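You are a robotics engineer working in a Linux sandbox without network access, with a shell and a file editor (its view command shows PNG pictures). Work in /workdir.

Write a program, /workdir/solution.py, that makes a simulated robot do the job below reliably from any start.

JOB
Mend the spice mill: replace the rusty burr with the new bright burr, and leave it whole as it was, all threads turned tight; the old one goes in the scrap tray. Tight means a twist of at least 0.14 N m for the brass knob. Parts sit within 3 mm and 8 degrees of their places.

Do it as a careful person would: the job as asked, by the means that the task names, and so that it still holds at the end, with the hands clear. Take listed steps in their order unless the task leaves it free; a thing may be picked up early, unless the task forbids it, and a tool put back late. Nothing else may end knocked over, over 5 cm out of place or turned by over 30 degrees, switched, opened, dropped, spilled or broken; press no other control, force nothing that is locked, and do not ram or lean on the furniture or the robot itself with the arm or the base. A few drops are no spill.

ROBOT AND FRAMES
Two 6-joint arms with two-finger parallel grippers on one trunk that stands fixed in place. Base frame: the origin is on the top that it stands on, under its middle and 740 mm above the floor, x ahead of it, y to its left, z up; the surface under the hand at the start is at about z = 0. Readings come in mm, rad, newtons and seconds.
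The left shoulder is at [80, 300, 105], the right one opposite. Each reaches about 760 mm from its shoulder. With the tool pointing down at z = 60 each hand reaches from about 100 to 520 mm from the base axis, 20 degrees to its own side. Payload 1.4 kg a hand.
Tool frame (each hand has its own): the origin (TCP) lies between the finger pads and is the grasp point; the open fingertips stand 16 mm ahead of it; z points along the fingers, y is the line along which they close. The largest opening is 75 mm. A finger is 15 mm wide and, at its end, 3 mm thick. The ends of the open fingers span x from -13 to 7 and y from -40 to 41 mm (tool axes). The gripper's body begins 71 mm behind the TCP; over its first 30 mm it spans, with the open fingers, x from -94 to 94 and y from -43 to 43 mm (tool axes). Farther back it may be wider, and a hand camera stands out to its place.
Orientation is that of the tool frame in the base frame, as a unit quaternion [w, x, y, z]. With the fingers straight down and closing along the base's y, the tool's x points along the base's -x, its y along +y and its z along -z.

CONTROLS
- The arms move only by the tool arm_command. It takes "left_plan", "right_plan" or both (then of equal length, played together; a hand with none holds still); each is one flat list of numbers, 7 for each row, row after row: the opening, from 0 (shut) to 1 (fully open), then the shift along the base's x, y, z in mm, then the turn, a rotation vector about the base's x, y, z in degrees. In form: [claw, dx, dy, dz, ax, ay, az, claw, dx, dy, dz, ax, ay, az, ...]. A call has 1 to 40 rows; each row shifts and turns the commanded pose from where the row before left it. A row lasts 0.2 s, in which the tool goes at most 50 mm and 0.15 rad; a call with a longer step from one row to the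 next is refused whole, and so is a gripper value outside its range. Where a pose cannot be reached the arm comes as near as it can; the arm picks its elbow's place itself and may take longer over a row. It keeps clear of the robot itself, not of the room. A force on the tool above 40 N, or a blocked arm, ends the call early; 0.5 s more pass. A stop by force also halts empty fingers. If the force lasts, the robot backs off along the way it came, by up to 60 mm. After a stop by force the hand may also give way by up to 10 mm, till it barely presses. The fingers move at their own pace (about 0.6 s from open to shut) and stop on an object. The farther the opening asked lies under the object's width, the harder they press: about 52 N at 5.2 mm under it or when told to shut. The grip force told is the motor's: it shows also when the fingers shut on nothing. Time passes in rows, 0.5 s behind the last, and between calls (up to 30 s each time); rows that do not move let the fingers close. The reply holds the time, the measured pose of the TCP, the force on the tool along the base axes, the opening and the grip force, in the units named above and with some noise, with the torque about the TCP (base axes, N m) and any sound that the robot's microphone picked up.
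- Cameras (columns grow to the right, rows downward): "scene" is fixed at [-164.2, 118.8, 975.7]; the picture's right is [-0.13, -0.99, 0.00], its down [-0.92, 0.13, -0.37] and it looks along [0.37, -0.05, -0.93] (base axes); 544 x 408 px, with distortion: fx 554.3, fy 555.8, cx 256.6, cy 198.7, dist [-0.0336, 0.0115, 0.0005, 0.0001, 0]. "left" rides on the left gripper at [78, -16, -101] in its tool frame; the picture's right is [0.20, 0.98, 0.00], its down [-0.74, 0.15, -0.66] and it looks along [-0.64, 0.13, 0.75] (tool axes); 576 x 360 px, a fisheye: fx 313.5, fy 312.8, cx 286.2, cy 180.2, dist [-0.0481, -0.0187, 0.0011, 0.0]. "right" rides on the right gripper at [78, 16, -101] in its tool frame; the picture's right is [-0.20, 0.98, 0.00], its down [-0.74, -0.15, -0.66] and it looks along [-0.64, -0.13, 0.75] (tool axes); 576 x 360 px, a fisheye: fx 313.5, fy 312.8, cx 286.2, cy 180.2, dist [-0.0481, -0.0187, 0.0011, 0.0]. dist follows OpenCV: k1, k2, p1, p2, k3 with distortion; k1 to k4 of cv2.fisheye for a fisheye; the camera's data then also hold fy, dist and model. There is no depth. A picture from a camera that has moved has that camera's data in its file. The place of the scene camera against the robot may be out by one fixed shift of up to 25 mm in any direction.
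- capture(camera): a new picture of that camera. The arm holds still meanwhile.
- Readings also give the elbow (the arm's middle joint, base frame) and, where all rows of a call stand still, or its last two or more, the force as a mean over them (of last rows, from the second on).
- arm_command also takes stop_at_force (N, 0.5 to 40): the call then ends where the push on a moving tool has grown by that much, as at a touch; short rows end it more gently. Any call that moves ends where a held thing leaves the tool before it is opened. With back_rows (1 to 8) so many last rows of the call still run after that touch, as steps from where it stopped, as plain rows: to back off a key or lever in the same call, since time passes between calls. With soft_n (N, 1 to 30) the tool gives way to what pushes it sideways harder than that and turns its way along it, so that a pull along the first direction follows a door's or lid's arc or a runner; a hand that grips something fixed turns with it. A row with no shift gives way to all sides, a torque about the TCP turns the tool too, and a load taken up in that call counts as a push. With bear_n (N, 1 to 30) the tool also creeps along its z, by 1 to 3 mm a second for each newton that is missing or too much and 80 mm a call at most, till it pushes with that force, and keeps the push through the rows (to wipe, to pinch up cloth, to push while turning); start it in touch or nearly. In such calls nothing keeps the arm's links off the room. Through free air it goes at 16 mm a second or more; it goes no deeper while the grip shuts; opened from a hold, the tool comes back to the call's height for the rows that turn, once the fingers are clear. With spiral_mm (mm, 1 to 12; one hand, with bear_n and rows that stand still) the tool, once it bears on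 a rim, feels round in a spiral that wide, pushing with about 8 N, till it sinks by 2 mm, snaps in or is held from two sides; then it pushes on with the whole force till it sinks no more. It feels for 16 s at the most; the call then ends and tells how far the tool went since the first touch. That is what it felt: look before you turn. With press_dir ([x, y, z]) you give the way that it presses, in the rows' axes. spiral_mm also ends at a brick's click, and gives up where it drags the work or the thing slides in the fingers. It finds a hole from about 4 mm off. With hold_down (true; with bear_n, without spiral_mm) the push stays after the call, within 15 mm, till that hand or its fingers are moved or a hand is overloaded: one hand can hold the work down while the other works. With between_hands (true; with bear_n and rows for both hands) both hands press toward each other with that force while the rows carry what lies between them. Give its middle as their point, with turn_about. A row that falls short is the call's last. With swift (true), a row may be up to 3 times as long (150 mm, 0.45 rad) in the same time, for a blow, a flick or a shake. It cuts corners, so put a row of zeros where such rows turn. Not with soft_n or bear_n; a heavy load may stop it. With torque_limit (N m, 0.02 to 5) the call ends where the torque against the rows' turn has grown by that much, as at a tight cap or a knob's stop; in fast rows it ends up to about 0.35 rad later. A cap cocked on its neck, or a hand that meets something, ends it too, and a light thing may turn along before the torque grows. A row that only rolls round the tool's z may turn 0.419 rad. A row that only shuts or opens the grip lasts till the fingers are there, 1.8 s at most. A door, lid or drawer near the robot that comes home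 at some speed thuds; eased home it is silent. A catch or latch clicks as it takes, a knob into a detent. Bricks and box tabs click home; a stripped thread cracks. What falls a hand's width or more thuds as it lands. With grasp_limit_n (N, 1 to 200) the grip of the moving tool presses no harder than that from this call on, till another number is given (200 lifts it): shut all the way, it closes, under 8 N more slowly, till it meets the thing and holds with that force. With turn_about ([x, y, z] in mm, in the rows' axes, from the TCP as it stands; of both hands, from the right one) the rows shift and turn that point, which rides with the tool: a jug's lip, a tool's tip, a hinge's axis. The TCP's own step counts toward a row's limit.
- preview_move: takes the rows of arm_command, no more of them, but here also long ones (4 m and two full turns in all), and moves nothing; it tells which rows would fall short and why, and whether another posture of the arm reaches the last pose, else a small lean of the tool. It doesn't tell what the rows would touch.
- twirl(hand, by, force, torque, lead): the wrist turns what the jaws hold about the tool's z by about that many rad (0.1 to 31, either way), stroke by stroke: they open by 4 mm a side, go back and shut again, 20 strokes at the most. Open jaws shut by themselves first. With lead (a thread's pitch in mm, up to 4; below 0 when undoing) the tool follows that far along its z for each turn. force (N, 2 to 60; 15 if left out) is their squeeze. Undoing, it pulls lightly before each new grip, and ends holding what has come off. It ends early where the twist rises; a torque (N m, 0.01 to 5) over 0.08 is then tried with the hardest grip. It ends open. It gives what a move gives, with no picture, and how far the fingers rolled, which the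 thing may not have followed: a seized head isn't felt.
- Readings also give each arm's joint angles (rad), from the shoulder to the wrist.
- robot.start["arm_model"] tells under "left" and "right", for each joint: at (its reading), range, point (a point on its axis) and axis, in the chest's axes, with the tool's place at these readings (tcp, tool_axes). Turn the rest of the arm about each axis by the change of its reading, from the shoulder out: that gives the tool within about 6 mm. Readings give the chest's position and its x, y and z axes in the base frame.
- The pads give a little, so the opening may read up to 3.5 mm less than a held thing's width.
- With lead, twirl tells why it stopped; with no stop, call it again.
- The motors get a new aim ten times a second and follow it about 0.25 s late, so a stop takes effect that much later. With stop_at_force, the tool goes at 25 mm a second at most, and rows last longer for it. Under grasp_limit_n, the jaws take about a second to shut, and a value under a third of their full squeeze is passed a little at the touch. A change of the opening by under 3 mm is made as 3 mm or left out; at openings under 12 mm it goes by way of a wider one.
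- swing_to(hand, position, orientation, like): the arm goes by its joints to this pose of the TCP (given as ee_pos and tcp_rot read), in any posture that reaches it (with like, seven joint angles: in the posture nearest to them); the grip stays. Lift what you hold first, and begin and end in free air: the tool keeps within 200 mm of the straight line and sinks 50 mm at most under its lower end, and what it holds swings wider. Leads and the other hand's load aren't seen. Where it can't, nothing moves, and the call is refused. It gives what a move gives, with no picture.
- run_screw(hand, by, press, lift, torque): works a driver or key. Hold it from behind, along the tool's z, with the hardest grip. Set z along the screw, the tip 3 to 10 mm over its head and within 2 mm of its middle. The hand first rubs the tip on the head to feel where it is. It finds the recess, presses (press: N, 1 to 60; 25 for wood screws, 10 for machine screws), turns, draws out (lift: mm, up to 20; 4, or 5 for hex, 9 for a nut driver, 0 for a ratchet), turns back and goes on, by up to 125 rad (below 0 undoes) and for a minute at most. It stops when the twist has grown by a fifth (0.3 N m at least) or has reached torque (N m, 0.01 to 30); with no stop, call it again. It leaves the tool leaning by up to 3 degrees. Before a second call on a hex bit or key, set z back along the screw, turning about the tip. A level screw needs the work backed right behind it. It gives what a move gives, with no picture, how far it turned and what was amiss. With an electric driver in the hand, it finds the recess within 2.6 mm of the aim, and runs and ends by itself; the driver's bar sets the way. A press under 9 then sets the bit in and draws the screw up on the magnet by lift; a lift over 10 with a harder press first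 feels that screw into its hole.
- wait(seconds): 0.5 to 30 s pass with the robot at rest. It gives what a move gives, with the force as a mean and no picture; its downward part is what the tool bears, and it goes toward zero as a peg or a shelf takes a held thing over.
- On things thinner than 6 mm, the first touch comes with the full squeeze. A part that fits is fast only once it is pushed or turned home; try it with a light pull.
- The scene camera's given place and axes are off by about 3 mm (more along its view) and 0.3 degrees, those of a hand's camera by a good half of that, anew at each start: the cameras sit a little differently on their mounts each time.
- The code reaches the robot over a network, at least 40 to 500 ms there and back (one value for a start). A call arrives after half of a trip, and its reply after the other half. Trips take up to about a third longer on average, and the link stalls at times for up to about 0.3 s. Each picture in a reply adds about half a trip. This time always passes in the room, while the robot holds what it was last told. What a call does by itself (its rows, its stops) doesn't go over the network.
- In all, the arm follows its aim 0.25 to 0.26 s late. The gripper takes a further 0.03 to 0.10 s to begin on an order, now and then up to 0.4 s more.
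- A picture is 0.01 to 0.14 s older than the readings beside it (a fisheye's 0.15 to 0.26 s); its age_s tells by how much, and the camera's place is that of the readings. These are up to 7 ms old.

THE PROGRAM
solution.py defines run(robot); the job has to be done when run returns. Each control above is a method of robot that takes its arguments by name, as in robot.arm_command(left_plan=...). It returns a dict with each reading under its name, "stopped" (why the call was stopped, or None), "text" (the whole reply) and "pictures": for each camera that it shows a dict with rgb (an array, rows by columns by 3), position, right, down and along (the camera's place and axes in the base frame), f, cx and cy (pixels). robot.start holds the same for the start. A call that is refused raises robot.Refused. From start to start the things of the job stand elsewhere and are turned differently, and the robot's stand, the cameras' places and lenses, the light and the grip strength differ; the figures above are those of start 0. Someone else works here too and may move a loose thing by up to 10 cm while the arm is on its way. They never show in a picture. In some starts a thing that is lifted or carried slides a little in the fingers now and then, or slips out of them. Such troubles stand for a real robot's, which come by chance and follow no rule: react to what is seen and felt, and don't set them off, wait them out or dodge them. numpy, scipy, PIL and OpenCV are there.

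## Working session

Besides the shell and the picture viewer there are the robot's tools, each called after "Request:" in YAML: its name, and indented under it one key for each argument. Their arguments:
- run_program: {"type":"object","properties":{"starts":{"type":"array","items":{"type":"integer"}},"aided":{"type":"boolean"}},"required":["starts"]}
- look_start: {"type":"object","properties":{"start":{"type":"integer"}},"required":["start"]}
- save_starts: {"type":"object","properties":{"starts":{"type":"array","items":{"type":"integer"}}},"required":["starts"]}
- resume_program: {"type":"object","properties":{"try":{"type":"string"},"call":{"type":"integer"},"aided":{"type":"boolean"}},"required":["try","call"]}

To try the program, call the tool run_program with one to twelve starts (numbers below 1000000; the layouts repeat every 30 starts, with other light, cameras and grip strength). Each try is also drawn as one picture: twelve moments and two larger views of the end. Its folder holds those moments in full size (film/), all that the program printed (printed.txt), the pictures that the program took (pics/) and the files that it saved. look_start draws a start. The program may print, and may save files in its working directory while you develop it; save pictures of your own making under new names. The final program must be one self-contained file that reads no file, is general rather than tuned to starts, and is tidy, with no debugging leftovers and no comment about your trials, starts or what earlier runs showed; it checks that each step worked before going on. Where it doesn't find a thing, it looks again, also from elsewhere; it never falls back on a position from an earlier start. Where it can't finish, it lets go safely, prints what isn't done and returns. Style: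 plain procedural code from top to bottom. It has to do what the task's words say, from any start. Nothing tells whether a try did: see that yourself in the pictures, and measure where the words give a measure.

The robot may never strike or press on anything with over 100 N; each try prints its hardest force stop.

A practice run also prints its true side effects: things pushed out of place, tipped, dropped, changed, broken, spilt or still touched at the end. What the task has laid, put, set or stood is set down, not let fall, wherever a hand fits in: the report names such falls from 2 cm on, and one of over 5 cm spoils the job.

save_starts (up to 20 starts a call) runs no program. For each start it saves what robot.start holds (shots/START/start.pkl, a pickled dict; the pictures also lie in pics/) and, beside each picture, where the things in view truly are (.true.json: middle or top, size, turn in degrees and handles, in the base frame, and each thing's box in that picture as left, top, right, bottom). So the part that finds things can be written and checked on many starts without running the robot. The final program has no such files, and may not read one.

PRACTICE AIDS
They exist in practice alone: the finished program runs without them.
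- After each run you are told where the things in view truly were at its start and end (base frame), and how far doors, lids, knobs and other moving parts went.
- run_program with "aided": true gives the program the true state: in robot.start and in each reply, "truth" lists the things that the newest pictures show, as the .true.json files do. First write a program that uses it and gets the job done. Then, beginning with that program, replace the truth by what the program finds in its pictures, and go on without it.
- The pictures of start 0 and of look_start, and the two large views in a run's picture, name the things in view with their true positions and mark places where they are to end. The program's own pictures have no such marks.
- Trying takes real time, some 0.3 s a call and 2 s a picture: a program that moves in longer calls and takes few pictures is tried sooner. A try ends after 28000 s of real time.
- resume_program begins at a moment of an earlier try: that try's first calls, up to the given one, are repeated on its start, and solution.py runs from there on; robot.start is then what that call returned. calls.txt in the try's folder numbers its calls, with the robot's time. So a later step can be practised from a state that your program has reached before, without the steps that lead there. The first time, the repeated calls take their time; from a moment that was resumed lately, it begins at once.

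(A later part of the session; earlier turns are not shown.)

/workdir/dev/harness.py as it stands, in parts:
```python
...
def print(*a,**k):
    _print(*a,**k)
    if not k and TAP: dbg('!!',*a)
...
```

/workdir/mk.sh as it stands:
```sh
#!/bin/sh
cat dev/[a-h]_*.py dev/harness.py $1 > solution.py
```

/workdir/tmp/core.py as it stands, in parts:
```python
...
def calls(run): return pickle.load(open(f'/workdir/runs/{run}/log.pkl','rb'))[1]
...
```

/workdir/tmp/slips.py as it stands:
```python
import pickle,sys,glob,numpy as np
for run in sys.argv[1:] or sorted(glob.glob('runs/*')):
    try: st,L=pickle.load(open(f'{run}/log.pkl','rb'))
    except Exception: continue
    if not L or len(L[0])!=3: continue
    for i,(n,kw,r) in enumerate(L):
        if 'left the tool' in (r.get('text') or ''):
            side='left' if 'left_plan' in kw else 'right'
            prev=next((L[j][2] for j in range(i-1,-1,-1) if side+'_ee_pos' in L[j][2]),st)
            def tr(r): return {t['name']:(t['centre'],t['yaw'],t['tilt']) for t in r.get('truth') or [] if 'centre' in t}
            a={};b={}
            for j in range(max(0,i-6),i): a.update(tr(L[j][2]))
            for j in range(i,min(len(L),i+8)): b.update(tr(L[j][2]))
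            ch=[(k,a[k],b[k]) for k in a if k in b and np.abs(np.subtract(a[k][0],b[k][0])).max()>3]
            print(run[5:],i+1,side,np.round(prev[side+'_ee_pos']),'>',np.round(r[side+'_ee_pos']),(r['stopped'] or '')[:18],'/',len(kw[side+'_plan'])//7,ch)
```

```bash
cd /workdir && cat dev/h_job.py
```

```text
# ---------------------------------------------------------------- the knob and its thread

PITCH, STROKE, THREAD_START = 1.25, 100.0, 122.0
KNOB_GRIP = 21.5
KNOB_IN_HAND = inv(tool_pose((0, 0, KNOB_GRIP), 0))
OFFSETS = [(0, 0), (0, 0), (-2, 0), (2, 0), (0, 2.2), (0, -2.2), (-3.8, 0), (3.8, 0)]


def turning(job, in_hand, z, first, last, pitch=0.0):
    """Tool frames that turn a thing about the mill's axis from yaw first to yaw last."""
    yaws = np.linspace(first, last, int(abs(last - first) / 7.5) + 2)[1:]
    return [on_mill(job, z + pitch * (yaw - first) / 360, yaw) @ inv(in_hand) for yaw in yaws]


def hand_yaw(job, arm):
    ahead = facing(arm, job.mill[:3, 3])
    return ahead + wrap(heading(-pose(arm)[:3, 0]) - ahead)


def aside(G, offset):
    """The tool frame G, shifted level by offset: (ahead, left) as the hand's camera looks."""
    return shift(*apply(spin(heading(np.cross(G[:3, 1], UP))), (*offset, 0))) @ G


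def take_aim(job, arm):
    """One picture from above the mill tells both how the load sits in the fingers and where the mill is."""
    view = look(arm)
    in_hand_look(arm, view)
    sight_mill(job, view)


def regrip(job, arm, yaw, force):
    """Turns the open fingers round the knob to yaw and shuts them on it."""
    knob = job.things.knob
    if abs(hand_yaw(job, arm) - yaw) > 20:
        follow(arm, trace(arm, turning(job, KNOB_IN_HAND, knob.T[2, 3], hand_yaw(job, arm), yaw)))
    move(arm, on_mill(job, knob.T[2, 3], yaw) @ inv(KNOB_IN_HAND), within=1.5, stride=10)
    close_on(arm, knob, 30, force)


def reach_knob(job, arm, yaw):
    knob = job.things.knob
    set_opening(arm, 44)
    go(job, arm, on_mill(job, knob.T[2, 3] + 32, yaw) @ inv(KNOB_IN_HAND), give=20)
    sight_mill(job, look(arm))
    move(arm, on_mill(job, knob.T[2, 3] + 6, yaw) @ inv(KNOB_IN_HAND), stride=10, give=12)
    sight_knob(job, arm)


def sight_knob(job, arm):
    """Corrects the hand's place by a close picture of the knob on the shaft."""
    knob, view = job.things.knob, look(arm)
    found = fit(view, knob.parts, slide(view, knob.parts, knob.T, 16, view.hidden)[0], (3, 3, 3, 1, 1, 1), (8, 6, 4, 2, 2))
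    if found.support < 0.55:
        lose(knob)
        raise Trouble("the knob is not seen on the shaft")
    arm.trim = arm.trim + apply(knob.T, (0, 0, 14)) - apply(found.T, (0, 0, 14))


def comes_up(job, arm):
    """Pulls at the knob; tells whether it comes along."""
    start = pose(arm)
    for rise, least in ((13, 3), (19, 11)):
        if arm.gap > 22:
            push(arm, [(shift(z=rise) @ start, 2.5 * UP, 5)])
        if arm.gap <= 22:
            lose(job.things.knob)
            raise Trouble("the knob slipped out of the fingers")
        if pose(arm)[2, 3] - start[2, 3] < least:
            relax(arm)
            return False
    return True


def unscrew_knob(job):
    knob, arm = job.things.knob, nearest_arm(job)
    ahead = facing(arm, job.mill[:3, 3])
    if knob.mounted:
        reach_knob(job, arm, ahead - STROKE)
        for _ in range(20):
            regrip(job, arm, ahead - STROKE, 200)
            z = knob.T[2, 3]
            push(arm, [(T, 1.0 * UP, 1) for T in turning(job, KNOB_IN_HAND, z, ahead - STROKE, ahead + STROKE, PITCH)])
            knob.T = on_mill(job, min(z + PITCH * STROKE / 180, THREAD_START))
            if comes_up(job, arm):
                knob.T, knob.mounted = pose(arm) @ KNOB_IN_HAND, False
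                take_hold(arm, knob, knob.grips[0])
                break
            set_opening(arm, 44)
        else:
            raise Trouble("the knob does not come off")
    if holder(job, knob):
        park(job, holder(job, knob))


def start_thread(job, arm):
    """Sets the held knob on the shaft and turns it till the thread holds it."""
    knob, ahead = arm.load, facing(arm, job.mill[:3, 3])
    first, last = ahead + STROKE, ahead - STROKE
    for offset in OFFSETS:
        go(job, arm, on_mill(job, 145, first) @ inv(KNOB_IN_HAND), give=20)
        take_aim(job, arm)
        if knob.in_hand[2, 2] > -0.99:
            break
        level = frame(KNOB_IN_HAND[:3, :3], knob.in_hand[:3, 3])
        above = on_mill(job, SHAFT_TIP + 5, first) @ inv(level)
        beside = aside(above, offset) @ inv(above)
        move(arm, beside @ above, within=0.8)
        touch = shift(z=-5.5) @ beside @ above
        push(arm, [(touch, -3 * UP, 5), (touch, -3 * UP, 2)])
        push(arm, [(beside @ T, -3 * UP, 1) for T in turning(job, level, foot(arm)[2, 3], first, last, PITCH)])
        relax(arm)
        if not comes_up(job, arm):
            knob.T, knob.mounted, arm.load = on_mill(job, THREAD_START - 0.7), True, None
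            set_opening(arm, 44)
            return sight_knob(job, arm)
        follow(arm, trace(arm, turning(job, level, SHAFT_TIP + 12, last, first), give=20))
    park(job, arm)
    raise Trouble("the knob does not catch its thread")


def tighten(job, arm):
    """Turns the knob on in small steps; tells whether the twist has grown to well above what is asked."""
    regrip(job, arm, facing(arm, job.mill[:3, 3]) + 60, 200)
    twists = []
    while len(twists) < 24 and not (len(twists) > 2 and min(twists[-2:]) > 0.42):
        send(arm, [[0, 0, 0, 0, 0, 0, -1.25]] * 2 + still(arm, 2))
        twists.append(arm.twist)
    set_opening(arm, 44)
    return len(twists) < 24 or max(twists) > 0.5


def fit_knob(job):
    knob, arm = job.things.knob, nearest_arm(job)
    ahead = facing(arm, job.mill[:3, 3])
    if knob.mounted and knob.T[2, 3] > THREAD_START - 2:
        unscrew_knob(job)
    if knob.mounted:
        reach_knob(job, arm, ahead + STROKE)
    else:
        fetch(job, knob, (0,), lambda *_: True, [arm])
        lift(arm, 25)
        if not seated(job.things.crank):
            park(job, arm)
            return [fit_crank, fit_knob]
        start_thread(job, arm)
    for _ in range(24):
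        regrip(job, arm, ahead + STROKE, 10)
        z = knob.T[2, 3]
        frames = turning(job, KNOB_IN_HAND, z, ahead + STROKE, ahead - STROKE, PITCH)
        stopped = push(arm, [(T, 0 * UP, 1) for T in frames], torque_limit=0.15)
        relax(arm)
        set_opening(arm, 44)
        knob.T = on_mill(job, max(z - PITCH * (ahead + STROKE - hand_yaw(job, arm)) / 360, KNOB_SEAT))
        if (stopped and z < KNOB_SEAT + 3 or z <= KNOB_SEAT) and tighten(job, arm):
            knob.T, job.tight = on_mill(job, KNOB_SEAT), True
            return move(arm, backed(pose(arm)), stride=12, give=40)
    raise Trouble("the knob does not get tight")


# ---------------------------------------------------------------- crank and burrs

def by_the_eye(job, yaw):
    """The test for a grasp by which the crank, pointing along yaw, can be moved along the shaft."""
    return lambda arm, in_hand: (np.linalg.norm(in_hand[:3, 3]) < 30
                                 and can_lift(job, arm, in_hand, yaw, CRANK_SEAT, SHAFT_TIP + 16))


def take_off_crank(job):
    crank = job.things.crank
    if crank.mounted:
        find_on_shaft(job, crank)
        if not crank.mounted:
            raise Trouble("the crank is not seen on the mill")
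        arm = fetch(job, crank, (0, 10, 20, 30), by_the_eye(job, heading(crank.T[:3, 0])))
        lift(arm, max(SHAFT_TIP + 14 - foot(arm)[2, 3], 25))
        park(job, arm)


def scrapped(job):
    rusty = job.things.rusty
    return rusty.T is not None and floor_at(job, apply(rusty.T, rusty.middle)) > 0


def scrap_rusty_burr(job):
    rusty = job.things.rusty

    def place(arm, in_hand):
        spots = [(abs(x) / 20, apply(job.tray, (x, 0, TRAY_FLOOR))) for x in (0, -18, 18)]
        return place_for(job, arm, rusty, in_hand, spots, [tilt(rest) for rest in rusty.rests])

    def serves(arm, in_hand):
        free = not rusty.mounted or can_lift(job, arm, in_hand, heading(rusty.T[:3, 0]), BURR_SEAT, SHAFT_TIP + 18)
        return free and place(arm, in_hand) is not None

    if scrapped(job) and (job.laid or job.failures > 3):
        return
    job.laid = False
    find_tray(job)
    arm = fetch(job, rusty, (20, 15, 25, 30, 35) if upright(rusty) else (0, 15, 30), serves, lying=True)
    lift(arm, SHAFT_TIP + 16 - foot(arm)[2, 3] if rusty.mounted else 25)
    T = place(arm, rusty.in_hand)
    if T is None:
        raise Trouble("the hand cannot get to the tray")
    set_down(job, arm, T)
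    job.laid = True
    if not scrapped(job):
        raise Trouble("the rusty burr is not seen in the tray")


def thread_burr(job, arm, yaw):
    """Brings the held burr over the tip of the shaft; gives the tool's frame for the burr's seat."""
    burr = arm.load
    for offset in OFFSETS:
        hover = on_mill(job, SHAFT_TIP + 20, yaw) @ inv(burr.in_hand) @ shift(24, 0, -10)
        if offset is OFFSETS[0]:
            go(job, arm, hover, give=15)
        else:
            move(arm, hover, give=15)
        take_aim(job, arm)
        tip = aside(on_mill(job, SHAFT_TIP, yaw) @ inv(burr.in_hand), offset)
        move(arm, shift(z=14) @ tip, within=3)
        move(arm, shift(z=6) @ tip, within=0.7)
        push(arm, [(shift(z=-4) @ tip, -1 * UP, 5), (shift(z=-7) @ tip, -2 * UP, 3)])
        if foot(arm)[2, 3] < SHAFT_TIP - 6:
            burr.mounted = True
            return shift(z=BURR_SEAT - SHAFT_TIP) @ tip
        move(arm, shift(z=12) @ tip)
    raise Trouble("the bright burr does not go onto the shaft")


def seat_burr(arm, G):
    """Slides the burr down the shaft to the tool's frame G, and stirs it where it catches on the way."""
    push(arm, [(shift(z=14) @ G, -1 * UP, int(abs(pose(arm)[2, 3] - G[2, 3]) / 7) + 1), (G, -1 * UP, 7)])
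    for radius in (2, 4, 6):
        height = pose(arm)[2, 3] - G[2, 3]
        if height > 4:
            circle = [shift(radius * np.cos(a), radius * np.sin(a), height - 2) @ G for a in np.arange(14) * np.pi / 6]
            push(arm, [(T, -1.5 * UP, 1) for T in circle] + [(G, -1 * UP, 5)])
    push(arm, [(G, -3 * UP, 3)])
    relax(arm)


def fit_burr(job):
    burr = job.things.bright

    def yaws(arm, in_hand):
        return [yaw for yaw in job.crank_yaw + np.arange(0, 360, 90) if can_lift(job, arm, in_hand, yaw, BURR_SEAT, SHAFT_TIP + 20)]

    if seated(burr):
        return
    arm = fetch(job, burr, (18, 12, 24, 30, 36), lambda arm, in_hand: yaws(arm, in_hand) and in_hand[2, 2] < -0.7)
    if burr.mounted:
        G = on_mill(job, BURR_SEAT, heading(burr.T[:3, 0])) @ inv(burr.in_hand)
    else:
        lift(arm, 25)
        yaw = min(yaws(arm, burr.in_hand) or [job.crank_yaw],
                  key=lambda yaw: awkwardness(arm, on_mill(job, 0, yaw) @ inv(burr.in_hand)))
        G = thread_burr(job, arm, yaw)
    seat_burr(arm, G)
    let_go(arm)
    find_on_shaft(job, burr)
    if not seated(burr):
        raise Trouble("the bright burr is not seen in its seat")


def fit_crank(job):
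    """Dips one corner of the crank's eye beside the burr's square, draws it against the square and levels it."""
    crank, burr = job.things.crank, job.things.bright
    if seated(crank):
        return
    take_off_crank(job)
    square_at = job.crank_yaw + wrap(heading(burr.T[:3, 0]) - job.crank_yaw, 90)
    arm = fetch(job, crank, (0, 10, 20, 30), by_the_eye(job, square_at))
    lift(arm, 25)
    sx, sy = np.where(apply(inv(on_mill(job, 0, square_at)), arm.points[0])[:2] > 0, 1, -1)

    def at(z, yaw, out=0.0, dip=0.0):
        return on_mill(job, z, yaw) @ frame(rot(np.radians([-sy * dip, sx * dip, 0])), (sx * out, sy * out, 0)) @ inv(crank.in_hand)

    for yaw in square_at + np.array([0, 0, 3, -3, 6, -6]):
        go(job, arm, at(SHAFT_TIP + 22, yaw), give=15)
        take_aim(job, arm)
        move(arm, at(SHAFT_TIP + 7, yaw, 0.5, 8), within=1.2, give=12)
        push(arm, [(at(119, yaw, 0.5, 8), -1 * UP, 5)])
        if foot(arm)[2, 3] < SHAFT_TIP - 3:
            inward = spin(yaw)[:3, :3] @ unit(np.array([-sx, -sy, 0]))
            push(arm, [(at(118, yaw, 3.5, 8), -1.5 * inward, 4), (at(113.5, yaw, 3.5, 8), -1.5 * inward - 3 * UP, 4),
                       (at(113.5, yaw, 2.5, 8), -4 * UP, 2), (at(112, yaw, -1.2, 8), 5 * inward - 4 * UP, 8),
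                       (at(107, yaw, -1, 4), 3 * inward - 5 * UP, 6), (at(CRANK_SEAT, yaw), -6 * UP, 6)])
            if foot(arm)[2, 3] < CRANK_SEAT + 4:
                break
        push(arm, [(at(SHAFT_TIP + 10, yaw), 0 * UP, 6)])
    else:
        park(job, arm)
        find_on_shaft(job, burr)
        raise Trouble("the crank does not go onto the burr's square")
    z, crank.mounted = foot(arm)[2, 3], True
    push(arm, [(T, -3 * UP, 2) for T in turning(job, crank.in_hand, z, yaw, job.crank_yaw)])
    relax(arm)
    let_go(arm)
    find_on_shaft(job, crank)
    if not seated(crank):
        raise Trouble("the crank is not seen in its seat")


def turn_crank(job, turn):
    """Takes the handle between the open fingers and leads the crank round by turn degrees."""
    crank, arm = job.things.crank, nearest_arm(job)
    first = heading(crank.T[:3, 0])
    forks = [inv(tool_pose((70, 0, 36), yaw)) for yaw in (0, 180)]
    fork = min(forks, key=lambda in_hand: awkwardness(arm, on_mill(job, 0, first + turn / 2) @ inv(in_hand)))
    set_opening(arm, 45)
    go(job, arm, backed(crank.T @ inv(fork)), give=25)
    move(arm, crank.T @ inv(fork), within=2.5, stride=10, give=15)
    set_opening(arm, 25)
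    push(arm, [(T, 0 * UP, 2) for T in turning(job, fork, CRANK_SEAT, first, first + turn)])
    set_opening(arm, 45)
    move(arm, backed(pose(arm)), stride=12, give=30)


# ---------------------------------------------------------------- the job

def new_job(robot):
    return SimpleNamespace(robot=robot, arms=[new_arm(robot, side) for side in ("left", "right")], things=new_things(),
                           mill=None, tray=None, crank_yaw=None, tight=False, laid=False, sightings=[], unknown=[],
                           background=[leaning([(NEAR_SIDE, -900), (NEAR_SIDE, 900)])], failures=0, random=np.random.default_rng(0))


def wake_up(job):
    for arm in job.arms:
        wake(arm)


def survey(job):
    views = find_mill(job) + study_mill(job)
    find_tray(job, views)
    map_background(job, views)
    find(job, job.things.bright, views)


def inspect_mill(job):
    """Checks that crank and knob sit as they did, and turns the crank back if it has been turned."""
    crank, knob = job.things.crank, job.things.knob
    for _ in range(6):
        views = find_on_shaft(job, crank)
        T = spot_on_shaft(job, knob, views[-2:])
        if not crank.mounted or T is None:
            raise Trouble("crank and knob are not seen on the mill")
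        if T[2, 3] > KNOB_SEAT + 3.5:
            knob.T, job.tight = T, False
            return [unscrew_knob, fit_crank, fit_knob, inspect_mill]
        turn = wrap(job.crank_yaw - heading(crank.T[:3, 0]))
        if abs(turn) < 5:
            return []
        turn_crank(job, np.clip(turn, -60, 60))
    raise Trouble("the crank does not point as it did")


def inspect_tray(job):
    find_tray(job)
    lose(job.things.rusty)
    find(job, job.things.rusty)
    return [] if scrapped(job) else [scrap_rusty_burr, inspect_tray]


def put_in_order(job):
    """After a mishap: no hand presses or holds anything."""
    for arm in job.arms:
        if not arm.resting:
            relax(arm)
            if arm.load is None:
                set_opening(arm, np.clip(arm.gap, 50, FULL_GAP))
            else:
                if arm.load.mounted:
                    lift(arm, SHAFT_TIP + 16 - foot(arm)[2, 3])
                park(job, arm)


def gather(job):
    """Finds the parts that have been lost, and takes out what has fallen into the mill."""
    for _ in range(8):
        for thing in lost(job):
            find(job, thing)
        fallen = [thing for thing in vars(job.things).values() if in_mill(thing)]
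        if not fallen:
            return
        rearrange(job, max(fallen, key=lambda thing: thing.T[2, 3]))
    raise Trouble(f"the {fallen[0].name} cannot be taken out of the mill")


def attempt(job, step):
    """Does a step, trying again after mishaps; gives the steps that it calls for next, or None if it cannot be done."""
    for job.failures in range(8):
        try:
            if job.failures:
                put_in_order(job)
            if step not in (wake_up, survey, withdraw):
                gather(job)
            return step(job) or []
        except (Trouble, job.robot.Refused) as trouble:
            print(f"{step.__name__}: {trouble}")
    return None


def withdraw(job):
    for arm in job.arms:
        if arm.load:
            park(job, arm)
        if not arm.resting:
            rest(job, arm)


def run(robot):
    job = new_job(robot)
    steps = [wake_up, survey, unscrew_knob, take_off_crank, scrap_rusty_burr, fit_burr, fit_crank, fit_knob,
             inspect_mill, inspect_tray]
    for _ in range(20):
        more = attempt(job, steps[0]) if steps else None
        if more is None:
            break
        steps = more + steps[1:]
    attempt(job, withdraw)
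    print("Not done: " + ", ".join(step.__name__ for step in steps) if steps else "The mill is mended.")
```

```bash
cd /workdir && cat tmp/core.py tmp/c11.py tmp/ed.py; ./mk.sh; cat tmp/fake.py; cat tmp/fake2.py
```

```text
import glob, pickle, os, sys
_src=''.join(open(f).read() for f in sorted(glob.glob('/workdir/dev/[a-h]_*.py')))+open('/workdir/dev/harness.py').read().replace("open('dbg.txt','w')","open('/dev/null','w')").replace("for _n in '","for _n in [] and '").replace("look=look","look=look")
exec(_src)
def fake(start): return SimpleNamespace(start=start)
def load_view(run,k):
    """(job, view) as they were when view k was taken"""
    V=pickle.load(open(f'/workdir/runs/{run}/views.pkl','rb')); v=V[k]
    job=restore(None,run,view=k); arm=job.arms[v['side']=='right']
    view=new_view(v['pic'],v['tool']@v['mount'],placed(gripper(v['gap']),v['tool'])); view.arm,view.q,view.tool,view.truth=arm,v['q'],v['tool'],v['truth']
    return job,view
def calls(run): return pickle.load(open(f'/workdir/runs/{run}/log.pkl','rb'))[1]
def montage(ims,cols,name='/workdir/tmp/m.png'):
    ims=list(ims)
    while len(ims)%cols: ims.append(np.zeros_like(ims[0]))
    cv2.imwrite(name,np.vstack([np.hstack(ims[i:i+cols]) for i in range(0,len(ims),cols)]))
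def fresh(run,k):
    job,view=load_view(run,k); job.failures=0; job.random=np.random.default_rng(0); return job,view
def views_of(run): return pickle.load(open(f'/workdir/runs/{run}/views.pkl','rb'))
def true_of(view,name):
    t=[x for n,x in view.truth.items() if name.split()[0] in n]; return t[0] if t else None
# c11.py run thing v0 v1 : spot_in_mill offline
exec(open('/workdir/tmp/core.py').read())
import time
def trial(run,name,ks,sc=1.3):
    job,_=fresh(run,ks[-1]); th=getattr(job.things,name); V=[]
    for k in ks:
        _,view=fresh(run,k); view.arm=job.arms[view.arm.side=='right']; renew(view); sight_mill(job,view); V.append(view)
    th.T=None; t0=time.time(); T=spot_in_mill(job,th,V); tt=true_of(V[-1],th.name.split()[-1] if name in('knob','crank') else name)
    print(run,name,None if T is None else (apply(T,th.middle).round(),round(tilt(T))),'true',tt and (tt['centre'],tt['tilt']),'mill',job.mill[:2,3].round(),np.array(job.scores),round(time.time()-t0))
    ims=[]
    for v in V:
        im=overlay(v,[] if T is None else [(th.shape,T)],sc); u=(pixels(v,job.mill[:3,3])*sc).astype(int); im=cv2.copyMakeBorder(im,150,150,150,150,0); ims.append(im[u[1]:u[1]+300,u[0]:u[0]+300])
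    return job,th,T,ims
if __name__=='__main__':
    job,th,T,ims=trial(sys.argv[1],sys.argv[2],range(int(sys.argv[3]),int(sys.argv[4])+1)); montage(ims,4)
    th.T=T; job.unknown=[]
    for a in job.arms: a.q=REST
    print(fmt(choose_grasp(job,th,th.grips,(0,15,-15,30,-30,44),lambda *_:True)))
def sub(f,a,b,cnt=1):
    f='/workdir/dev/'+f; s=open(f).read(); assert a in s,(f,a); open(f,'w').write(s.replace(a,b,cnt))
def cut(f,a,b,new):
    f='/workdir/dev/'+f; s=open(f).read(); i=s.index(a); j=s.index(b,i) if b else len(s); open(f,'w').write(s[:i]+new+s[j:])
A,B,C,D,E,F,G,H='a_geom.py b_arm.py c_shapes.py d_vision.py e_plan.py f_find.py g_hand.py h_job.py'.split()
# kinematic stand-in for testing the planning: fake.py first last drop_rate
import sys,glob,pickle,time,traceback,os
sys.path.insert(0,'/workdir/tmp'); import lay
exec(''.join(open(f).read() for f in sorted(glob.glob('/workdir/dev/[a-h]_*.py'))))
from multiprocessing import Pool
L=lay.layouts(); W=SimpleNamespace()
class Robot:
    class Refused(Exception): pass
    def __init__(s,start): s.start=start; s.r=dict(start)
    def arm_command(s,**kw):
        side='left' if 'left_plan' in kw else 'right'; arm=W.job.arms[side=='right']; aim,q=arm.aim,arm.q; W.calls+=1
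        text=''; rows=np.reshape(kw[side+'_plan'],(-1,7)); stopped=None
        for k,row in enumerate(rows):
            aim=displaced(aim,np.r_[row[1:4],np.radians(row[4:])])
            want=inverse(arm,aim,q,*arm.limits.T)[0]; q=q+(want-q)-np.clip(want-q,*DEAD_BAND); W.rows+=1
            if W.free and k%2==0:
                pts=apply(pose(arm,q),open_hand(50)[::3]); pcs=W.fixed+[p for n,T in W.T.items() if not(arm.load and arm.load.name==n) for p in placed(W.things[n].shape,T)]
                c=clearances(bundle(pcs),pts); 
                if c.min()<W.minc[0]: W.minc=(round(float(c.min()),1),int(np.argmin(c)),W.calls)
            if arm.load and not arm.load.mounted and W.rng.random()<W.rate*(np.abs(row[1:]).sum()>3) and W.drops<3:
                drop(arm.load,pose(arm,q)[:3,3]); text='left the tool'; stopped='slip'; break
        T=forward(arm,q)[0]; x,y,z,w=Rotation.from_matrix(T[:3,:3]).as_quat(); j=np.zeros(7); j[MOVING]=q
        gap=row[0]*75
        if gap<1: gap=W.width
        elif arm.load: gap=arm.load.width
        s.r.update({side+'_tcp_rot':[w,x,y,z],side+'_ee_pos':T[:3,3],side+'_joint angles':j,side+'_finger_gap':gap,'text':text,'stopped':stopped}); return dict(s.r)
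def drop(th,p):
    pcs=bundle(W.fixed+TRUNK+[q for n,T in W.T.items() if n!=th.name for q in placed(W.things[n].shape,T)])
    while 1:
        spot=np.r_[p[:2]+W.rng.normal(0,55,2),0]; spot[2]=floor_at(W.job,spot)
        T=resting(th,spin(W.rng.uniform(0,360))@th.rests[W.rng.integers(len(th.rests))],spot)
        if clearance(pcs,apply(T,th.points))>1 and spot[0]>20: break
    W.T[th.name]=T; W.drops+=1; say('DROP',th.name,T[:3,3].round(),round(tilt(T)))
def say(*a): W.log.append(' '.join(map(str,a)))
print=say
def look(arm):
    W.calls+=1; W.pics+=1
    return SimpleNamespace(arm=arm,q=arm.q,tool=pose(arm),camera=pose(arm)@arm.mount)
def renew(v): pass
def wake(arm):
    base=arm.points[0]; move(arm, tool_pose((base[0] + 190, base[1], 160), 0, 5), give=20); move(arm, tool_pose((base[0] + 170, base[1], 175), -40 * np.sign(base[1]), 8), give=20)
    arm.open_view=new_view(W.start['pictures'][arm.side],pose(arm)@arm.mount,placed(gripper(75),pose(arm))); plan_lookouts(arm)
def sees(view,p):
    seen=apply(inv(view.camera),p); uv=project(view.arm.open_view,seen)
    return in_picture(view.arm.open_view,uv) and lookup(view.arm.open_view.free.astype(np.float32),uv[None,None])[0,0]>.5 and seen[2]>.4*np.linalg.norm(seen) and np.linalg.norm(seen)<400 and min(entry(pc,view.camera[:3,3],p[None],0)[0] for pc in placed(MILL[:3],W.mill))>1
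def spot_lying(job,view,th,near=None):
    T=W.T[th.name]; m=apply(T,th.middle)
    return T if sees(view,m) and near_to(m,near) and m[2]<60 else None
def spot_bore(job,view,near=None): return spot_lying(job,view,job.things.bright,near) if tilt(W.T['bright burr'])<10 else None
def spot_tray(job,view,near=None): return W.tray if sees(view,W.tray[:3,3]) else None
def spot_on_shaft(job,th,views):
    T=W.T[th.name]; return T if np.linalg.norm(T[:2,3]-W.mill[:2,3])<6 and T[2,3]>30 else None
def spot_in_mill(*a): return None
def map_background(job,views=()): job.background=[leaning([(560,-900),(560,900)]),leaning(apply(W.LT,[(x,y,0) for x in(-105,96) for y in(-230,230)])[:,:2])]
def visible(view,pts,pcs): return [sees(view,pts.mean(0))]
def sight_mill(*a): return True
def sight_knob(*a): pass
def in_hand_look(*a): pass
def tighten(job,arm): W.T['knob']=on_mill(job,KNOB_SEAT); set_opening(arm,44); return True
def find_mill(job):
    job.unknown=[block(*AREA,(0,140))]; v=[look_at(job,table_grid(50,40).reshape(-1,3),500,800,[a])[0] for a in job.arms]; job.mill=W.mill; return v
def comes_up(job,arm):
    if arm.load: W.T['knob']=on_mill(W.job,121); return False
    if W.job.things.knob.T[2,3]<119: return False
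    push(arm,[(shift(z=14)@pose(arm),0*UP,4)]); return True
_close=close_on
def close_on(arm,th,width,force=200): W.width=width; _close(arm,th,width,force)
def lower(arm,T): move(arm,T@inv(arm.load.in_hand),within=1,give=12); return 0
_let=let_go
def let_go(arm):
    th=arm.load; T=foot(arm)
    W.T[th.name]=on_mill(W.job,th.seat,heading(T[:3,0])) if th.mounted else settled(th,T,floor_at(W.job,apply(T,th.middle))); _let(arm)
_lead=lead_to
def lead_to(*a):
    W.free=True
    try: _lead(*a)
    finally: W.free=False
_take=take
def take(job,th,g): W.takes+=1; W.trace.append(f'take {th.name} {g.arm.side} {g.G[:3,3].round()} l{g.lean} t{tilt(th.T):.0f}'); return _take(job,th,g)
_shove=shove
def shove(job,th):
    _shove(job,th); T=W.T[th.name]; d=(th.last_seen-apply(T,th.middle))*(1,1,0); W.T[th.name]=shift(*d)@T; W.trace.append(f'shove {th.name} {d.round()}')
_new=new_job
def new_job(robot): W.job=_new(robot); return W.job
def trial(a):
    k,rate=a; l=L[k%30]; rng=np.random.default_rng(k); start=pickle.load(open(f'/workdir/shots/{k%30 if k%30!=18 else 48}/start.pkl','rb'))
    jit=lambda s: np.r_[rng.normal(0,s,2),0]*(k>=30)
    m=np.r_[(l.get('rusty burr') or l['brass knob'])['centre'][:2],0]+jit(2); th={t.name:t for t in vars(new_things()).values()}
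    lf=l['mill leaflet']; LT=shift(*lf['centre'][:2])@spin(wrap(lf['yaw']+90,180))
    vars(W).update(start=start,rng=rng,rate=rate,drops=0,calls=0,rows=0,pics=0,takes=0,log=[],trace=[],free=False,minc=(99,0,0),width=0,things=th,mill=shift(*m+RIM*UP),
        tray=shift(*np.r_[l['scrap tray']['centre'][:2],0]+jit(6))@spin(l['scrap tray']['yaw']),
        T={'knob':shift(*m+114*UP),'crank':shift(*m+104*UP)@spin(-90),'rusty burr':shift(*m+42*UP)@spin(-90),'bright burr':shift(*np.r_[l['bright burr']['centre'][:2],0]+jit(8))})
    W.LT=LT; W.fixed=placed([solid([(x,y,z) for x,z in((-96,0),(96,0),(96,265)) for y in(-210,210)])],LT)+placed(MILL+SHAFT,W.mill)+placed(TRAY,W.tray)
    t0=time.time()
    try: run(Robot(start))
    except Exception: say(traceback.format_exc()[-700:])
    return k,W.log,f'calls {W.calls} rows {W.rows} pics {W.pics} takes {W.takes} minc {W.minc} cpu {time.time()-t0:.0f}',W.trace
if __name__=='__main__':
    import builtins,itertools
    a,b,rate=int(sys.argv[1]),int(sys.argv[2]),float(sys.argv[3]); good=0
    for k,log,s,tr in Pool(2).imap(trial,[(k,rate) for k in range(a,b+1)]):
        ok=log[-1]=='The mill is mended.'; good+=ok; log=[f'{x} x{len(list(g))}' for x,g in itertools.groupby(x for x in log if 'slipped' not in x and 'mended' not in x)]
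        if not ok or os.environ.get('V') or any(not x.startswith('DROP') for x in log) or float(s.split('(')[1].split(',')[0])<3: builtins.print(k,s,' | '.join(log)[:600],flush=True)
        if os.environ.get('V')=='2': builtins.print('\n'.join(tr))
    builtins.print('good',good,'of',b+1-a)
# one dropped thing, then fetch: fake2.py first last
exec(open('/workdir/tmp/fake.py').read().split("if __name__")[0])
exec(open("/workdir/dev/h_job.py").read().split("def attempt")[1].split("def withdraw")[0].replace("range(8)","range(2)").join(["def attempt",""]))
def run(robot):
    job=new_job(robot); t=job.things; rng=W.rng
    for a in job.arms: wake(a)
    job.mill,job.tray,job.crank_yaw=W.mill,W.tray,-90; map_background(job)
    for th in vars(t).values(): th.T=W.T[th.name]; th.mounted=th is not t.bright
    arm=nearest_arm(job); stage=os.environ.get('S') or ['knob','crank','rusty','bright'][W.k%4]
    def put(th,in_hand): th.mounted=False; th.T=W.T[th.name]=place_for(job,arm,th,in_hand,free_spots(job,arm,th),[0])
    if stage!='knob': put(t.knob,KNOB_IN_HAND)
    if stage in('rusty','bright'): put(t.crank,inv(tool_pose((0,0,16),0)))
    if stage=='bright': t.rusty.mounted=False; t.rusty.T=W.T['rusty burr']=W.tray@shift(z=4)
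    th=getattr(t,stage); drop(th,W.mill[:3,3]+np.r_[rng.normal(0,30,2),0]); th.mounted=False; th.T=W.T[th.name]; W.log[-1]+=f' r{np.linalg.norm(apply(th.T,th.middle)[:2]-W.mill[:2,3]):.0f}'
    def step(job):
        if stage=='rusty': return scrap_rusty_burr(job)
        if stage=='knob': fetch(job,th,(0,),lambda *_:True,[arm])
        if stage=='crank': fetch(job,th,(0,10,20,30),by_the_eye(job,-90))
        if stage=='bright': return fit_burr(job)
    if attempt(job,step) is not None: say('The mill is mended.')
    W.log.append(W.log.pop() )
_trial=trial
def trial(k): W.k=k//30+k; return _trial((k,0))
if __name__=='__main__':
    import builtins,itertools
    a,b=int(sys.argv[1]),int(sys.argv[2]); good=0; takes=[]
    for k,log,s,tr in Pool(2).imap_unordered(trial,list(map(int,sys.argv[3:])) or range(a,b+1)):
        ok=log[-1]=='The mill is mended.'; good+=ok; takes.append(len(tr)); log=[f'{x} x{len(list(g))}' for x,g in itertools.groupby(x for x in log if 'slipped' not in x and 'mended' not in x)]
        if not ok or os.environ.get('V') or len(log)>1 or len(tr)>5 or float(s.split('(')[1].split(',')[0])<-1: builtins.print(k,s[s.index('takes'):],' | '.join(log)[:300],flush=True)
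        if os.environ.get('V')=='2': builtins.print('\n'.join(tr))
    builtins.print('good',good,'of',b+1-a,np.bincount(takes))
```

```bash
cd /workdir && (OMP_NUM_THREADS=1 timeout 500 python3 tmp/fake.py 0 19 0 2>&1 | tail -12)
```

```text
good 20 of 20
```

Request:
run_program:
  starts: [25,11,17,19,21,22,23,24]
  aided: true

```text
start 25: the program ran to its end; ended at 936 s after 351 calls; force stops 0; side effects: none; picture: runs/029_start25/film.png
truly, at the start (base frame, mm): bright burr middle [160.0, 93.0, 36.0], turned -67.0 degrees; mill crank middle [235.0, 45.0, 123.0], turned -90.0 degrees; brass knob middle [235.0, 80.0, 124.0], turned -90.0 degrees; rusty burr middle [235.0, 80.0, 78.0], turned -90.0 degrees; scrap tray top [167.0, -41.0, 4.0], turned 120.0 degrees; mill leaflet middle [539.0, -40.0, 133.0], turned -81.0 degrees; scrap tray middle [167.0, -41.0, 13.0], turned 120.0 degrees
truly, at the end (base frame, mm): bright burr middle [235.0, 79.0, 78.0], turned -90.0 degrees; mill crank middle [235.0, 44.0, 123.0], turned -90.0 degrees; brass knob middle [235.0, 80.0, 124.0], turned -62.0 degrees; rusty burr middle [169.0, -36.0, 40.0], turned -27.0 degrees; scrap tray top [167.0, -41.0, 4.0], turned 120.0 degrees; scrap tray middle [167.0, -41.0, 13.0], turned 120.0 degrees
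fit_crank: the crank slipped out of the fingers
The mill is mended.

start 11: the program ran to its end; ended at 967 s after 368 calls; force stops 0; side effects: none; picture: runs/029_start11/film.png
truly, at the start (base frame, mm): bright burr middle [110.0, -12.0, 36.0], turned 100.0 degrees; mill crank middle [235.0, -5.0, 123.0], turned -90.0 degrees; brass knob middle [235.0, 30.0, 124.0], turned -90.0 degrees; rusty burr middle [235.0, 30.0, 78.0], turned -90.0 degrees; scrap tray top [240.0, -170.0, 4.0], turned -90.0 degrees; scrap tray middle [240.0, -170.0, 13.0], turned -90.0 degrees; mill leaflet middle [524.0, -91.0, 133.0], turned -95.0 degrees
truly, at the end (base frame, mm): bright burr middle [236.0, 30.0, 78.0], turned 88.0 degrees; mill crank middle [235.0, -5.0, 123.0], turned -92.0 degrees; brass knob middle [235.0, 30.0, 124.0], turned -71.0 degrees; rusty burr middle [239.0, -175.0, 40.0], turned -33.0 degrees; scrap tray top [240.0, -170.0, 4.0], turned -90.0 degrees; scrap tray middle [240.0, -170.0, 13.0], turned -90.0 degrees; mill leaflet middle [524.0, -91.0, 133.0], turned -95.0 degrees
The mill is mended.

start 17: the program ran to its end; ended at 970 s after 346 calls; force stops 0; side effects: none; picture: runs/029_start17/film.png
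truly, at the start (base frame, mm): bright burr middle [228.0, 140.0, 36.0], turned -116.0 degrees; mill crank middle [235.0, -55.0, 123.0], turned -90.0 degrees; brass knob middle [235.0, -20.0, 124.0], turned -90.0 degrees; rusty burr middle [235.0, -20.0, 78.0], turned -90.0 degrees; scrap tray top [198.0, -157.0, 4.0], turned 95.0 degrees; scrap tray middle [198.0, -157.0, 13.0], turned 95.0 degrees; mill leaflet middle [528.0, 83.0, 133.0], turned -73.0 degrees
truly, at the end (base frame, mm): bright burr middle [235.0, -20.0, 78.0], turned -91.0 degrees; mill crank middle [235.0, -55.0, 123.0], turned -91.0 degrees; brass knob middle [235.0, -20.0, 124.0], turned -61.0 degrees; rusty burr middle [198.0, -158.0, 40.0], turned -166.0 degrees; scrap tray top [198.0, -157.0, 4.0], turned 95.0 degrees; scrap tray middle [198.0, -157.0, 13.0], turned 95.0 degrees
The mill is mended.

start 19: the program ran to its end; ended at 994 s after 386 calls; force stops 0; side effects: none; picture: runs/029_start19/film.png
truly, at the start (base frame, mm): bright burr middle [79.0, 120.0, 36.0], turned -71.0 degrees; mill crank middle [235.0, 45.0, 123.0], turned -90.0 degrees; brass knob middle [235.0, 80.0, 124.0], turned -90.0 degrees; rusty burr middle [235.0, 80.0, 78.0], turned -90.0 degrees; scrap tray top [240.0, -120.0, 4.0], turned -90.0 degrees; mill leaflet middle [518.0, 58.0, 133.0], turned -107.0 degrees; scrap tray middle [240.0, -120.0, 13.0], turned -90.0 degrees
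truly, at the end (base frame, mm): bright burr middle [235.0, 80.0, 78.0], turned -89.0 degrees; mill crank middle [236.0, 45.0, 123.0], turned -89.0 degrees; brass knob middle [235.0, 80.0, 124.0], turned -148.0 degrees; rusty burr middle [242.0, -120.0, 40.0], turned -50.0 degrees; scrap tray top [240.0, -120.0, 4.0], turned -90.0 degrees; scrap tray middle [240.0, -120.0, 13.0], turned -90.0 degrees
fit_knob: the knob slipped out of the fingers
The mill is mended.

start 21: the program ran to its end; ended at 966 s after 387 calls; force stops 0; side effects: none; picture: runs/029_start21/film.png
truly, at the start (base frame, mm): bright burr middle [121.0, 53.0, 36.0], turned 96.0 degrees; mill crank middle [235.0, -5.0, 123.0], turned -90.0 degrees; brass knob middle [235.0, 30.0, 124.0], turned -90.0 degrees; rusty burr middle [235.0, 30.0, 78.0], turned -90.0 degrees; scrap tray top [240.0, -170.0, 4.0], turned -90.0 degrees; scrap tray middle [240.0, -170.0, 13.0], turned -90.0 degrees; mill leaflet middle [533.0, -11.0, 133.0], turned -75.0 degrees
truly, at the end (base frame, mm): bright burr middle [235.0, 30.0, 78.0], turned 89.0 degrees; mill crank middle [235.0, -5.0, 123.0], turned -91.0 degrees; brass knob middle [235.0, 30.0, 124.0], turned 159.0 degrees; rusty burr middle [241.0, -174.0, 40.0], turned 163.0 degrees; scrap tray top [240.0, -170.0, 4.0], turned -90.0 degrees; scrap tray middle [240.0, -170.0, 13.0], turned -90.0 degrees
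scrap_rusty_burr: the left arm was stopped on its way
The mill is mended.

start 22: the program ran to its end; ended at 1045 s after 373 calls; force stops 0; side effects: none; picture: runs/029_start22/film.png
truly, at the start (base frame, mm): bright burr middle [247.0, 168.0, 36.0], turned -33.0 degrees; mill crank middle [235.0, -5.0, 123.0], turned -90.0 degrees; brass knob middle [235.0, 30.0, 124.0], turned -90.0 degrees; rusty burr middle [235.0, 30.0, 78.0], turned -90.0 degrees; scrap tray top [240.0, -170.0, 4.0], turned -90.0 degrees; scrap tray middle [240.0, -170.0, 13.0], turned -90.0 degrees; mill leaflet middle [607.0, 75.0, 133.0], turned -87.0 degrees
truly, at the end (base frame, mm): bright burr middle [235.0, 30.0, 78.0], turned 1.0 degrees; mill crank middle [236.0, -5.0, 123.0], turned -89.0 degrees; brass knob middle [235.0, 30.0, 124.0], turned -35.0 degrees; rusty burr middle [242.0, -172.0, 40.0], turned -37.0 degrees; scrap tray top [240.0, -170.0, 4.0], turned -90.0 degrees; scrap tray middle [240.0, -170.0, 13.0], turned -90.0 degrees
The mill is mended.

start 23: the program ran to its end; ended at 977 s after 343 calls; force stops 0; side effects: none; picture: runs/029_start23/film.png
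truly, at the start (base frame, mm): bright burr middle [116.0, 83.0, 36.0], turned 159.0 degrees; mill crank middle [235.0, -5.0, 123.0], turned -90.0 degrees; brass knob middle [235.0, 30.0, 124.0], turned -90.0 degrees; rusty burr middle [235.0, 30.0, 78.0], turned -90.0 degrees; scrap tray top [271.0, -108.0, 4.0], turned 115.0 degrees; mill leaflet middle [500.0, 129.0, 133.0], turned -101.0 degrees; scrap tray middle [271.0, -108.0, 13.0], turned 115.0 degrees
truly, at the end (base frame, mm): bright burr middle [235.0, 30.0, 78.0], turned 178.0 degrees; mill crank middle [234.0, -5.0, 123.0], turned -93.0 degrees; brass knob middle [235.0, 30.0, 124.0], turned -65.0 degrees; rusty burr middle [275.0, -108.0, 40.0], turned -1.0 degrees; scrap tray top [271.0, -108.0, 4.0], turned 115.0 degrees; scrap tray middle [271.0, -108.0, 13.0], turned 115.0 degrees; mill leaflet middle [500.0, 129.0, 133.0], turned -101.0 degrees
The mill is mended.

start 24: the program ran to its end; ended at 929 s after 350 calls; force stops 0; side effects: none; picture: runs/029_start24/film.png
truly, at the start (base frame, mm): bright burr middle [340.0, 133.0, 36.0], turned 100.0 degrees; mill crank middle [235.0, -5.0, 123.0], turned -90.0 degrees; brass knob middle [235.0, 30.0, 124.0], turned -90.0 degrees; rusty burr middle [235.0, 30.0, 78.0], turned -90.0 degrees; scrap tray top [285.0, -91.0, 4.0], turned -58.0 degrees; mill leaflet middle [543.0, 163.0, 133.0], turned -82.0 degrees; scrap tray middle [285.0, -91.0, 13.0], turned -58.0 degrees
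truly, at the end (base frame, mm): bright burr middle [235.0, 30.0, 78.0], turned 90.0 degrees; mill crank middle [236.0, -5.0, 123.0], turned -90.0 degrees; brass knob middle [235.0, 30.0, 124.0], turned -163.0 degrees; rusty burr middle [292.0, -93.0, 40.0], turned -147.0 degrees; scrap tray top [285.0, -91.0, 4.0], turned -58.0 degrees; scrap tray middle [285.0, -91.0, 13.0], turned -58.0 degrees; mill leaflet middle [543.0, 163.0, 133.0], turned -82.0 degrees
fit_crank: the crank slipped out of the fingers
The mill is mended.
```

```bash
cd /workdir && grep -n -B8 -A14 "stopped on its way" runs/029_start21/dbg.txt | cut -c1-170 | head -60; python3 tmp/slips.py runs/029_* | cut -c1-200
```

```text
26-== scrap_rusty_burr at call 148
27-#148 t376 > find_tray()
28- #151 spot_tray(view23 None) = <246.3 -169.4 0.0 y91.3 t0.0>  score 0.81 
29- #153 spot_tray(view24 [ 246.28 -169.42    0.  ]) = <246.9 -171.9 0.0 y95.0 t0.0>  score 0.77 
30-#153 choose_grasp(rusty burr ( ) (20 15 25 30) serves None) = left c2.1 [234  31  90] [-60.  20.] TRUE [235.0, 30.0, 78.0] y-90.0 t0
31-#153 t392 > take(rusty burr left c2.1 [234  31  90] [-60.  20.])
32-#162 < take = True TRUE [235.0, 30.0, 78.0] y-90.0 t0
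33-#163 t414 > set_down(left <246.6 -171.9 4.1 y-37.3 t0.4>)
34: #164 set_down TROUBLE the left arm was stopped on its way
35:!! scrap_rusty_burr: the left arm was stopped on its way
36-#164 t418 > put_in_order()
37- #165 t419 > set_down(left <110.0 -54.8 0.1 y-110.8 t0.4>)
38-  #167 in_hand_look(left view26) = fit<-0.6 0.0 -48.6 y-22.6 t0.1> s0.58 n275 
39-  #173 lower(left <110.0 -54.8 0.1 y-110.8 t0.4>) = 2.25 
40-   #176 spot_lying(view27 rusty burr [109.22 -55.71  35.75]) = <110.9 -54.3 1.0 y158.6 t0.4> TRUE [111.0, -54.0, 36.0] y-110.0 t0 score 0.78 [0.78 0.54]
41-  #176 relocate(rusty burr view27) = True TRUE [111.0, -54.0, 36.0] y-110.0 t0
42-#176 t437 > find_tray()
43- #179 spot_tray(view28 None) = <247.6 -173.3 0.0 y93.5 t0.0>  score 0.83 
44- #181 spot_tray(view29 [ 247.58 -173.26    0.  ]) = <246.6 -173.4 0.0 y91.6 t0.0>  score 0.91 
45-#181 choose_grasp(rusty burr ( ) (20 15 25 30) serves None) = right c1.1 [111 -54  49] [90. 20.] TRUE [111.0, -54.0, 36.0] y-110.0 t0
46-#181 t458 > take(rusty burr right c1.1 [111 -54  49] [90. 20.])
47-  #184 spot_lying(view30 rusty burr [111.1  -54.42  36.57]) = <111.5 -52.9 0.4 y68.2 t0.5> TRUE [111.0, -54.0, 36.0] y-110.0 t0 score 0.66 [0.66 0.54]
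48- #184 relocate(rusty burr view30) = True TRUE [111.0, -54.0, 36.0] y-110.0 t0
49-#190 < take = True TRUE [111.0, -54.0, 36.0] y-113.0 t0
029_start17 316 right [243. -25. 138.] > [260. -28. 137.] stopped in row 23  / 29 []
029_start19 234 left [247. 226.  41.] > [246. 221. 161.] stopped in row 6 ( / 24 [('brass knob', ([248.0, 225.0, 33.0], -126.0, 0), ([210.0, 281.0, 10.0], 178.0, 180))]
029_start24 204 left [ 68. 112.  20.] > [ 68. 112.  45.] stopped in row 6 ( / 6 []
029_start25 206 left [337. 363.  23.] > [337. 364.  48.] stopped in row 6 ( / 6 [('mill crank', ([370.0, 370.0, 21.0], 13.0, 0), ([365.0, 356.0, 21.0], 2.0, 0))]
```

```bash
cd /workdir && cat tmp/tl.py; python3 - <<'E'
exec(open('/workdir/tmp/core.py').read())
L=calls('029_start21')
for k in (162,163,164):
    n,kw,r=L[k]; print(k,n,{a:(len(b)//7 if 'plan' in a else b) for a,b in kw.items()}); print(r['text'][:900] if k==163 else r['text'][:200]); 
print(np.reshape(L[163][1]['left_plan'],(-1,7)).round(1))
E
```

```text
# tl.py run first last name... : truth over calls
import pickle,sys,numpy as np
from scipy.spatial.transform import Rotation as R
st,L=pickle.load(open(f'/workdir/runs/{sys.argv[1]}/log.pkl','rb'))
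for i,(n,kw,r) in enumerate(L):
    if int(sys.argv[2])<=i+1<=int(sys.argv[3]):
        side='left' if 'left_plan' in kw or kw.get('camera')=='left' else 'right'
        s=f"{i+1} {n[:3]} {side[0]}"
        if side+'_ee_pos' in r:
            w,x,y,z=r[side+'_tcp_rot']; a=R.from_matrix(R.from_quat([x,y,z,w]).as_matrix()@np.diag([-1.,1,-1])).as_euler('ZYX',degrees=True)
            s+=f" t{r['time_s']:.0f} {np.round(r[side+'_ee_pos']).astype(int)} y{a[0]:.0f} l{-a[1]:.0f} g{r[side+'_finger_gap']:.1f} tz{r[side+'_wrist_torque'][2]:.2f}"
        for t in r.get('truth') or []:
            if any(k in t['name'] for k in sys.argv[4:]) and 'centre' in t: s+=f" | {t['name'].split()[-1 if 'burr' not in t['name'] else 0]} {[round(c) for c in t['centre']]} y{t['yaw']:.0f} t{t['tilt']}"
        print(s)
162 arm_command {'left_plan': 17}
time_s: 414.0
left_ee_pos: [231.9, 23.6, 189.4]
left_tcp_rot: [0.16, 0.508, 0.841, -0.099]
left_ft_force: [-2.7, 4.6, -6.2]
left_wrist_torque: [-0.08, -0.03, -0.05]
left_finger_gap: 20.0
left_grip_for
163 arm_command {'left_plan': 22}
time_s: 418.2
left_ee_pos: [240.1, -177.9, 184.3]
left_tcp_rot: [0.216, 0.092, 0.964, -0.127]
left_ft_force: [-1.0, 4.1, -2.6]
left_wrist_torque: [-0.02, 0.06, -0.12]
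left_finger_gap: 20.0
left_grip_force: 54.8
left_joint angles: [1.23, 0.89, 0.0, 0.309, 1.515, 1.85, 0.979]
left_elbow: [135.0, 88.0, 270.8]
left hand out of reach, approached as far as the arm can: row 17 (row 17: joint 4 at its end (1 is at the shoulder); short by 20.0 mm and 0.07 rad)
right_ee_pos: [189.2, -364.5, 201.6]
right_tcp_rot: [0.208, 0.213, 0.953, -0.056]
right_ft_force: [-0.1, 1.9, -2.1]
right_wrist_torque: [-0.04, -0.08, -0.06]
right_finger_gap: 75.0
right_grip_force: 0.1
right_joint angles: [-0.44, -0.641, 0.0, 1.95, 1.398, 1.59, -0.005]
right_elbow: [-65.0, -240.9, 317.1]
left joints allow a turn about the tool's z of: [0.0, -1.047]
chest position: [-0.0, -0.0, 105.2]
chest axes: [[1.0, 0.0, 0.0], [0.0, 1.0
164 arm_command {'left_plan': 3}
time_s: 419.4
left_ee_pos: [239.2, -177.4, 187.2]
left_tcp_rot: [0.216, 0.09, 0.963, -0.13]
left_ft_force: [-0.8, 2.1, -0.9]
left_mean force: [-0.82, 2.55, -1.78]
left_wrist_torque: [-0.06, 0.02, -0.1
[[  0.   -1.8   2.8   2.6   0.9   0.6   0. ]
 [  0.    3.7 -15.3   5.3  -0.3  -0.3   3.6]
 [  0.    3.2 -15.5   4.4  -0.6   0.1   3.6]
 [  0.    2.8 -15.6   3.6  -0.7   0.1   3.6]
 [  0.    2.3 -15.6   2.7  -0.8   0.1   3.6]
 [  0.    1.9 -15.6   1.9  -0.9   0.1   3.6]
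 [  0.    1.4 -15.5   1.   -1.    0.1   3.6]
 [  0.    0.9 -15.3   0.2  -1.1   0.1   3.6]
 [  0.    0.5 -15.   -0.5  -1.2   0.1   3.5]
 [  0.    0.  -14.7  -1.3  -1.3   0.1   3.5]
 [  0.   -0.4 -14.3  -2.   -1.4   0.1   3.5]
 [  0.   -0.9 -13.8  -2.7  -1.5   0.1   3.5]
 [  0.   -1.3 -13.3  -3.3  -1.6   0.1   3.4]
 [  0.   -1.7 -12.7  -3.9  -1.7   0.1   3.4]
 [  0.   -2.1 -12.   -4.4  -1.8   0.1   3.4]
 [  0.    0.    0.    0.    0.    0.    0. ]
 [  0.    0.8   3.2 -32.1   4.5   2.5   0.6]
 [  0.    1.6   0.8 -22.9   2.7   1.5   0.7]
 [  0.    0.2   0.3 -22.8   2.7   1.    0.5]
 [  0.    0.9   0.5 -22.7   2.6   0.7   0.5]
 [  0.    2.8  -3.1 -15.8   1.1  -0.1   0.5]
 [  0.    0.    0.    0.    0.    0.    0. ]]
```

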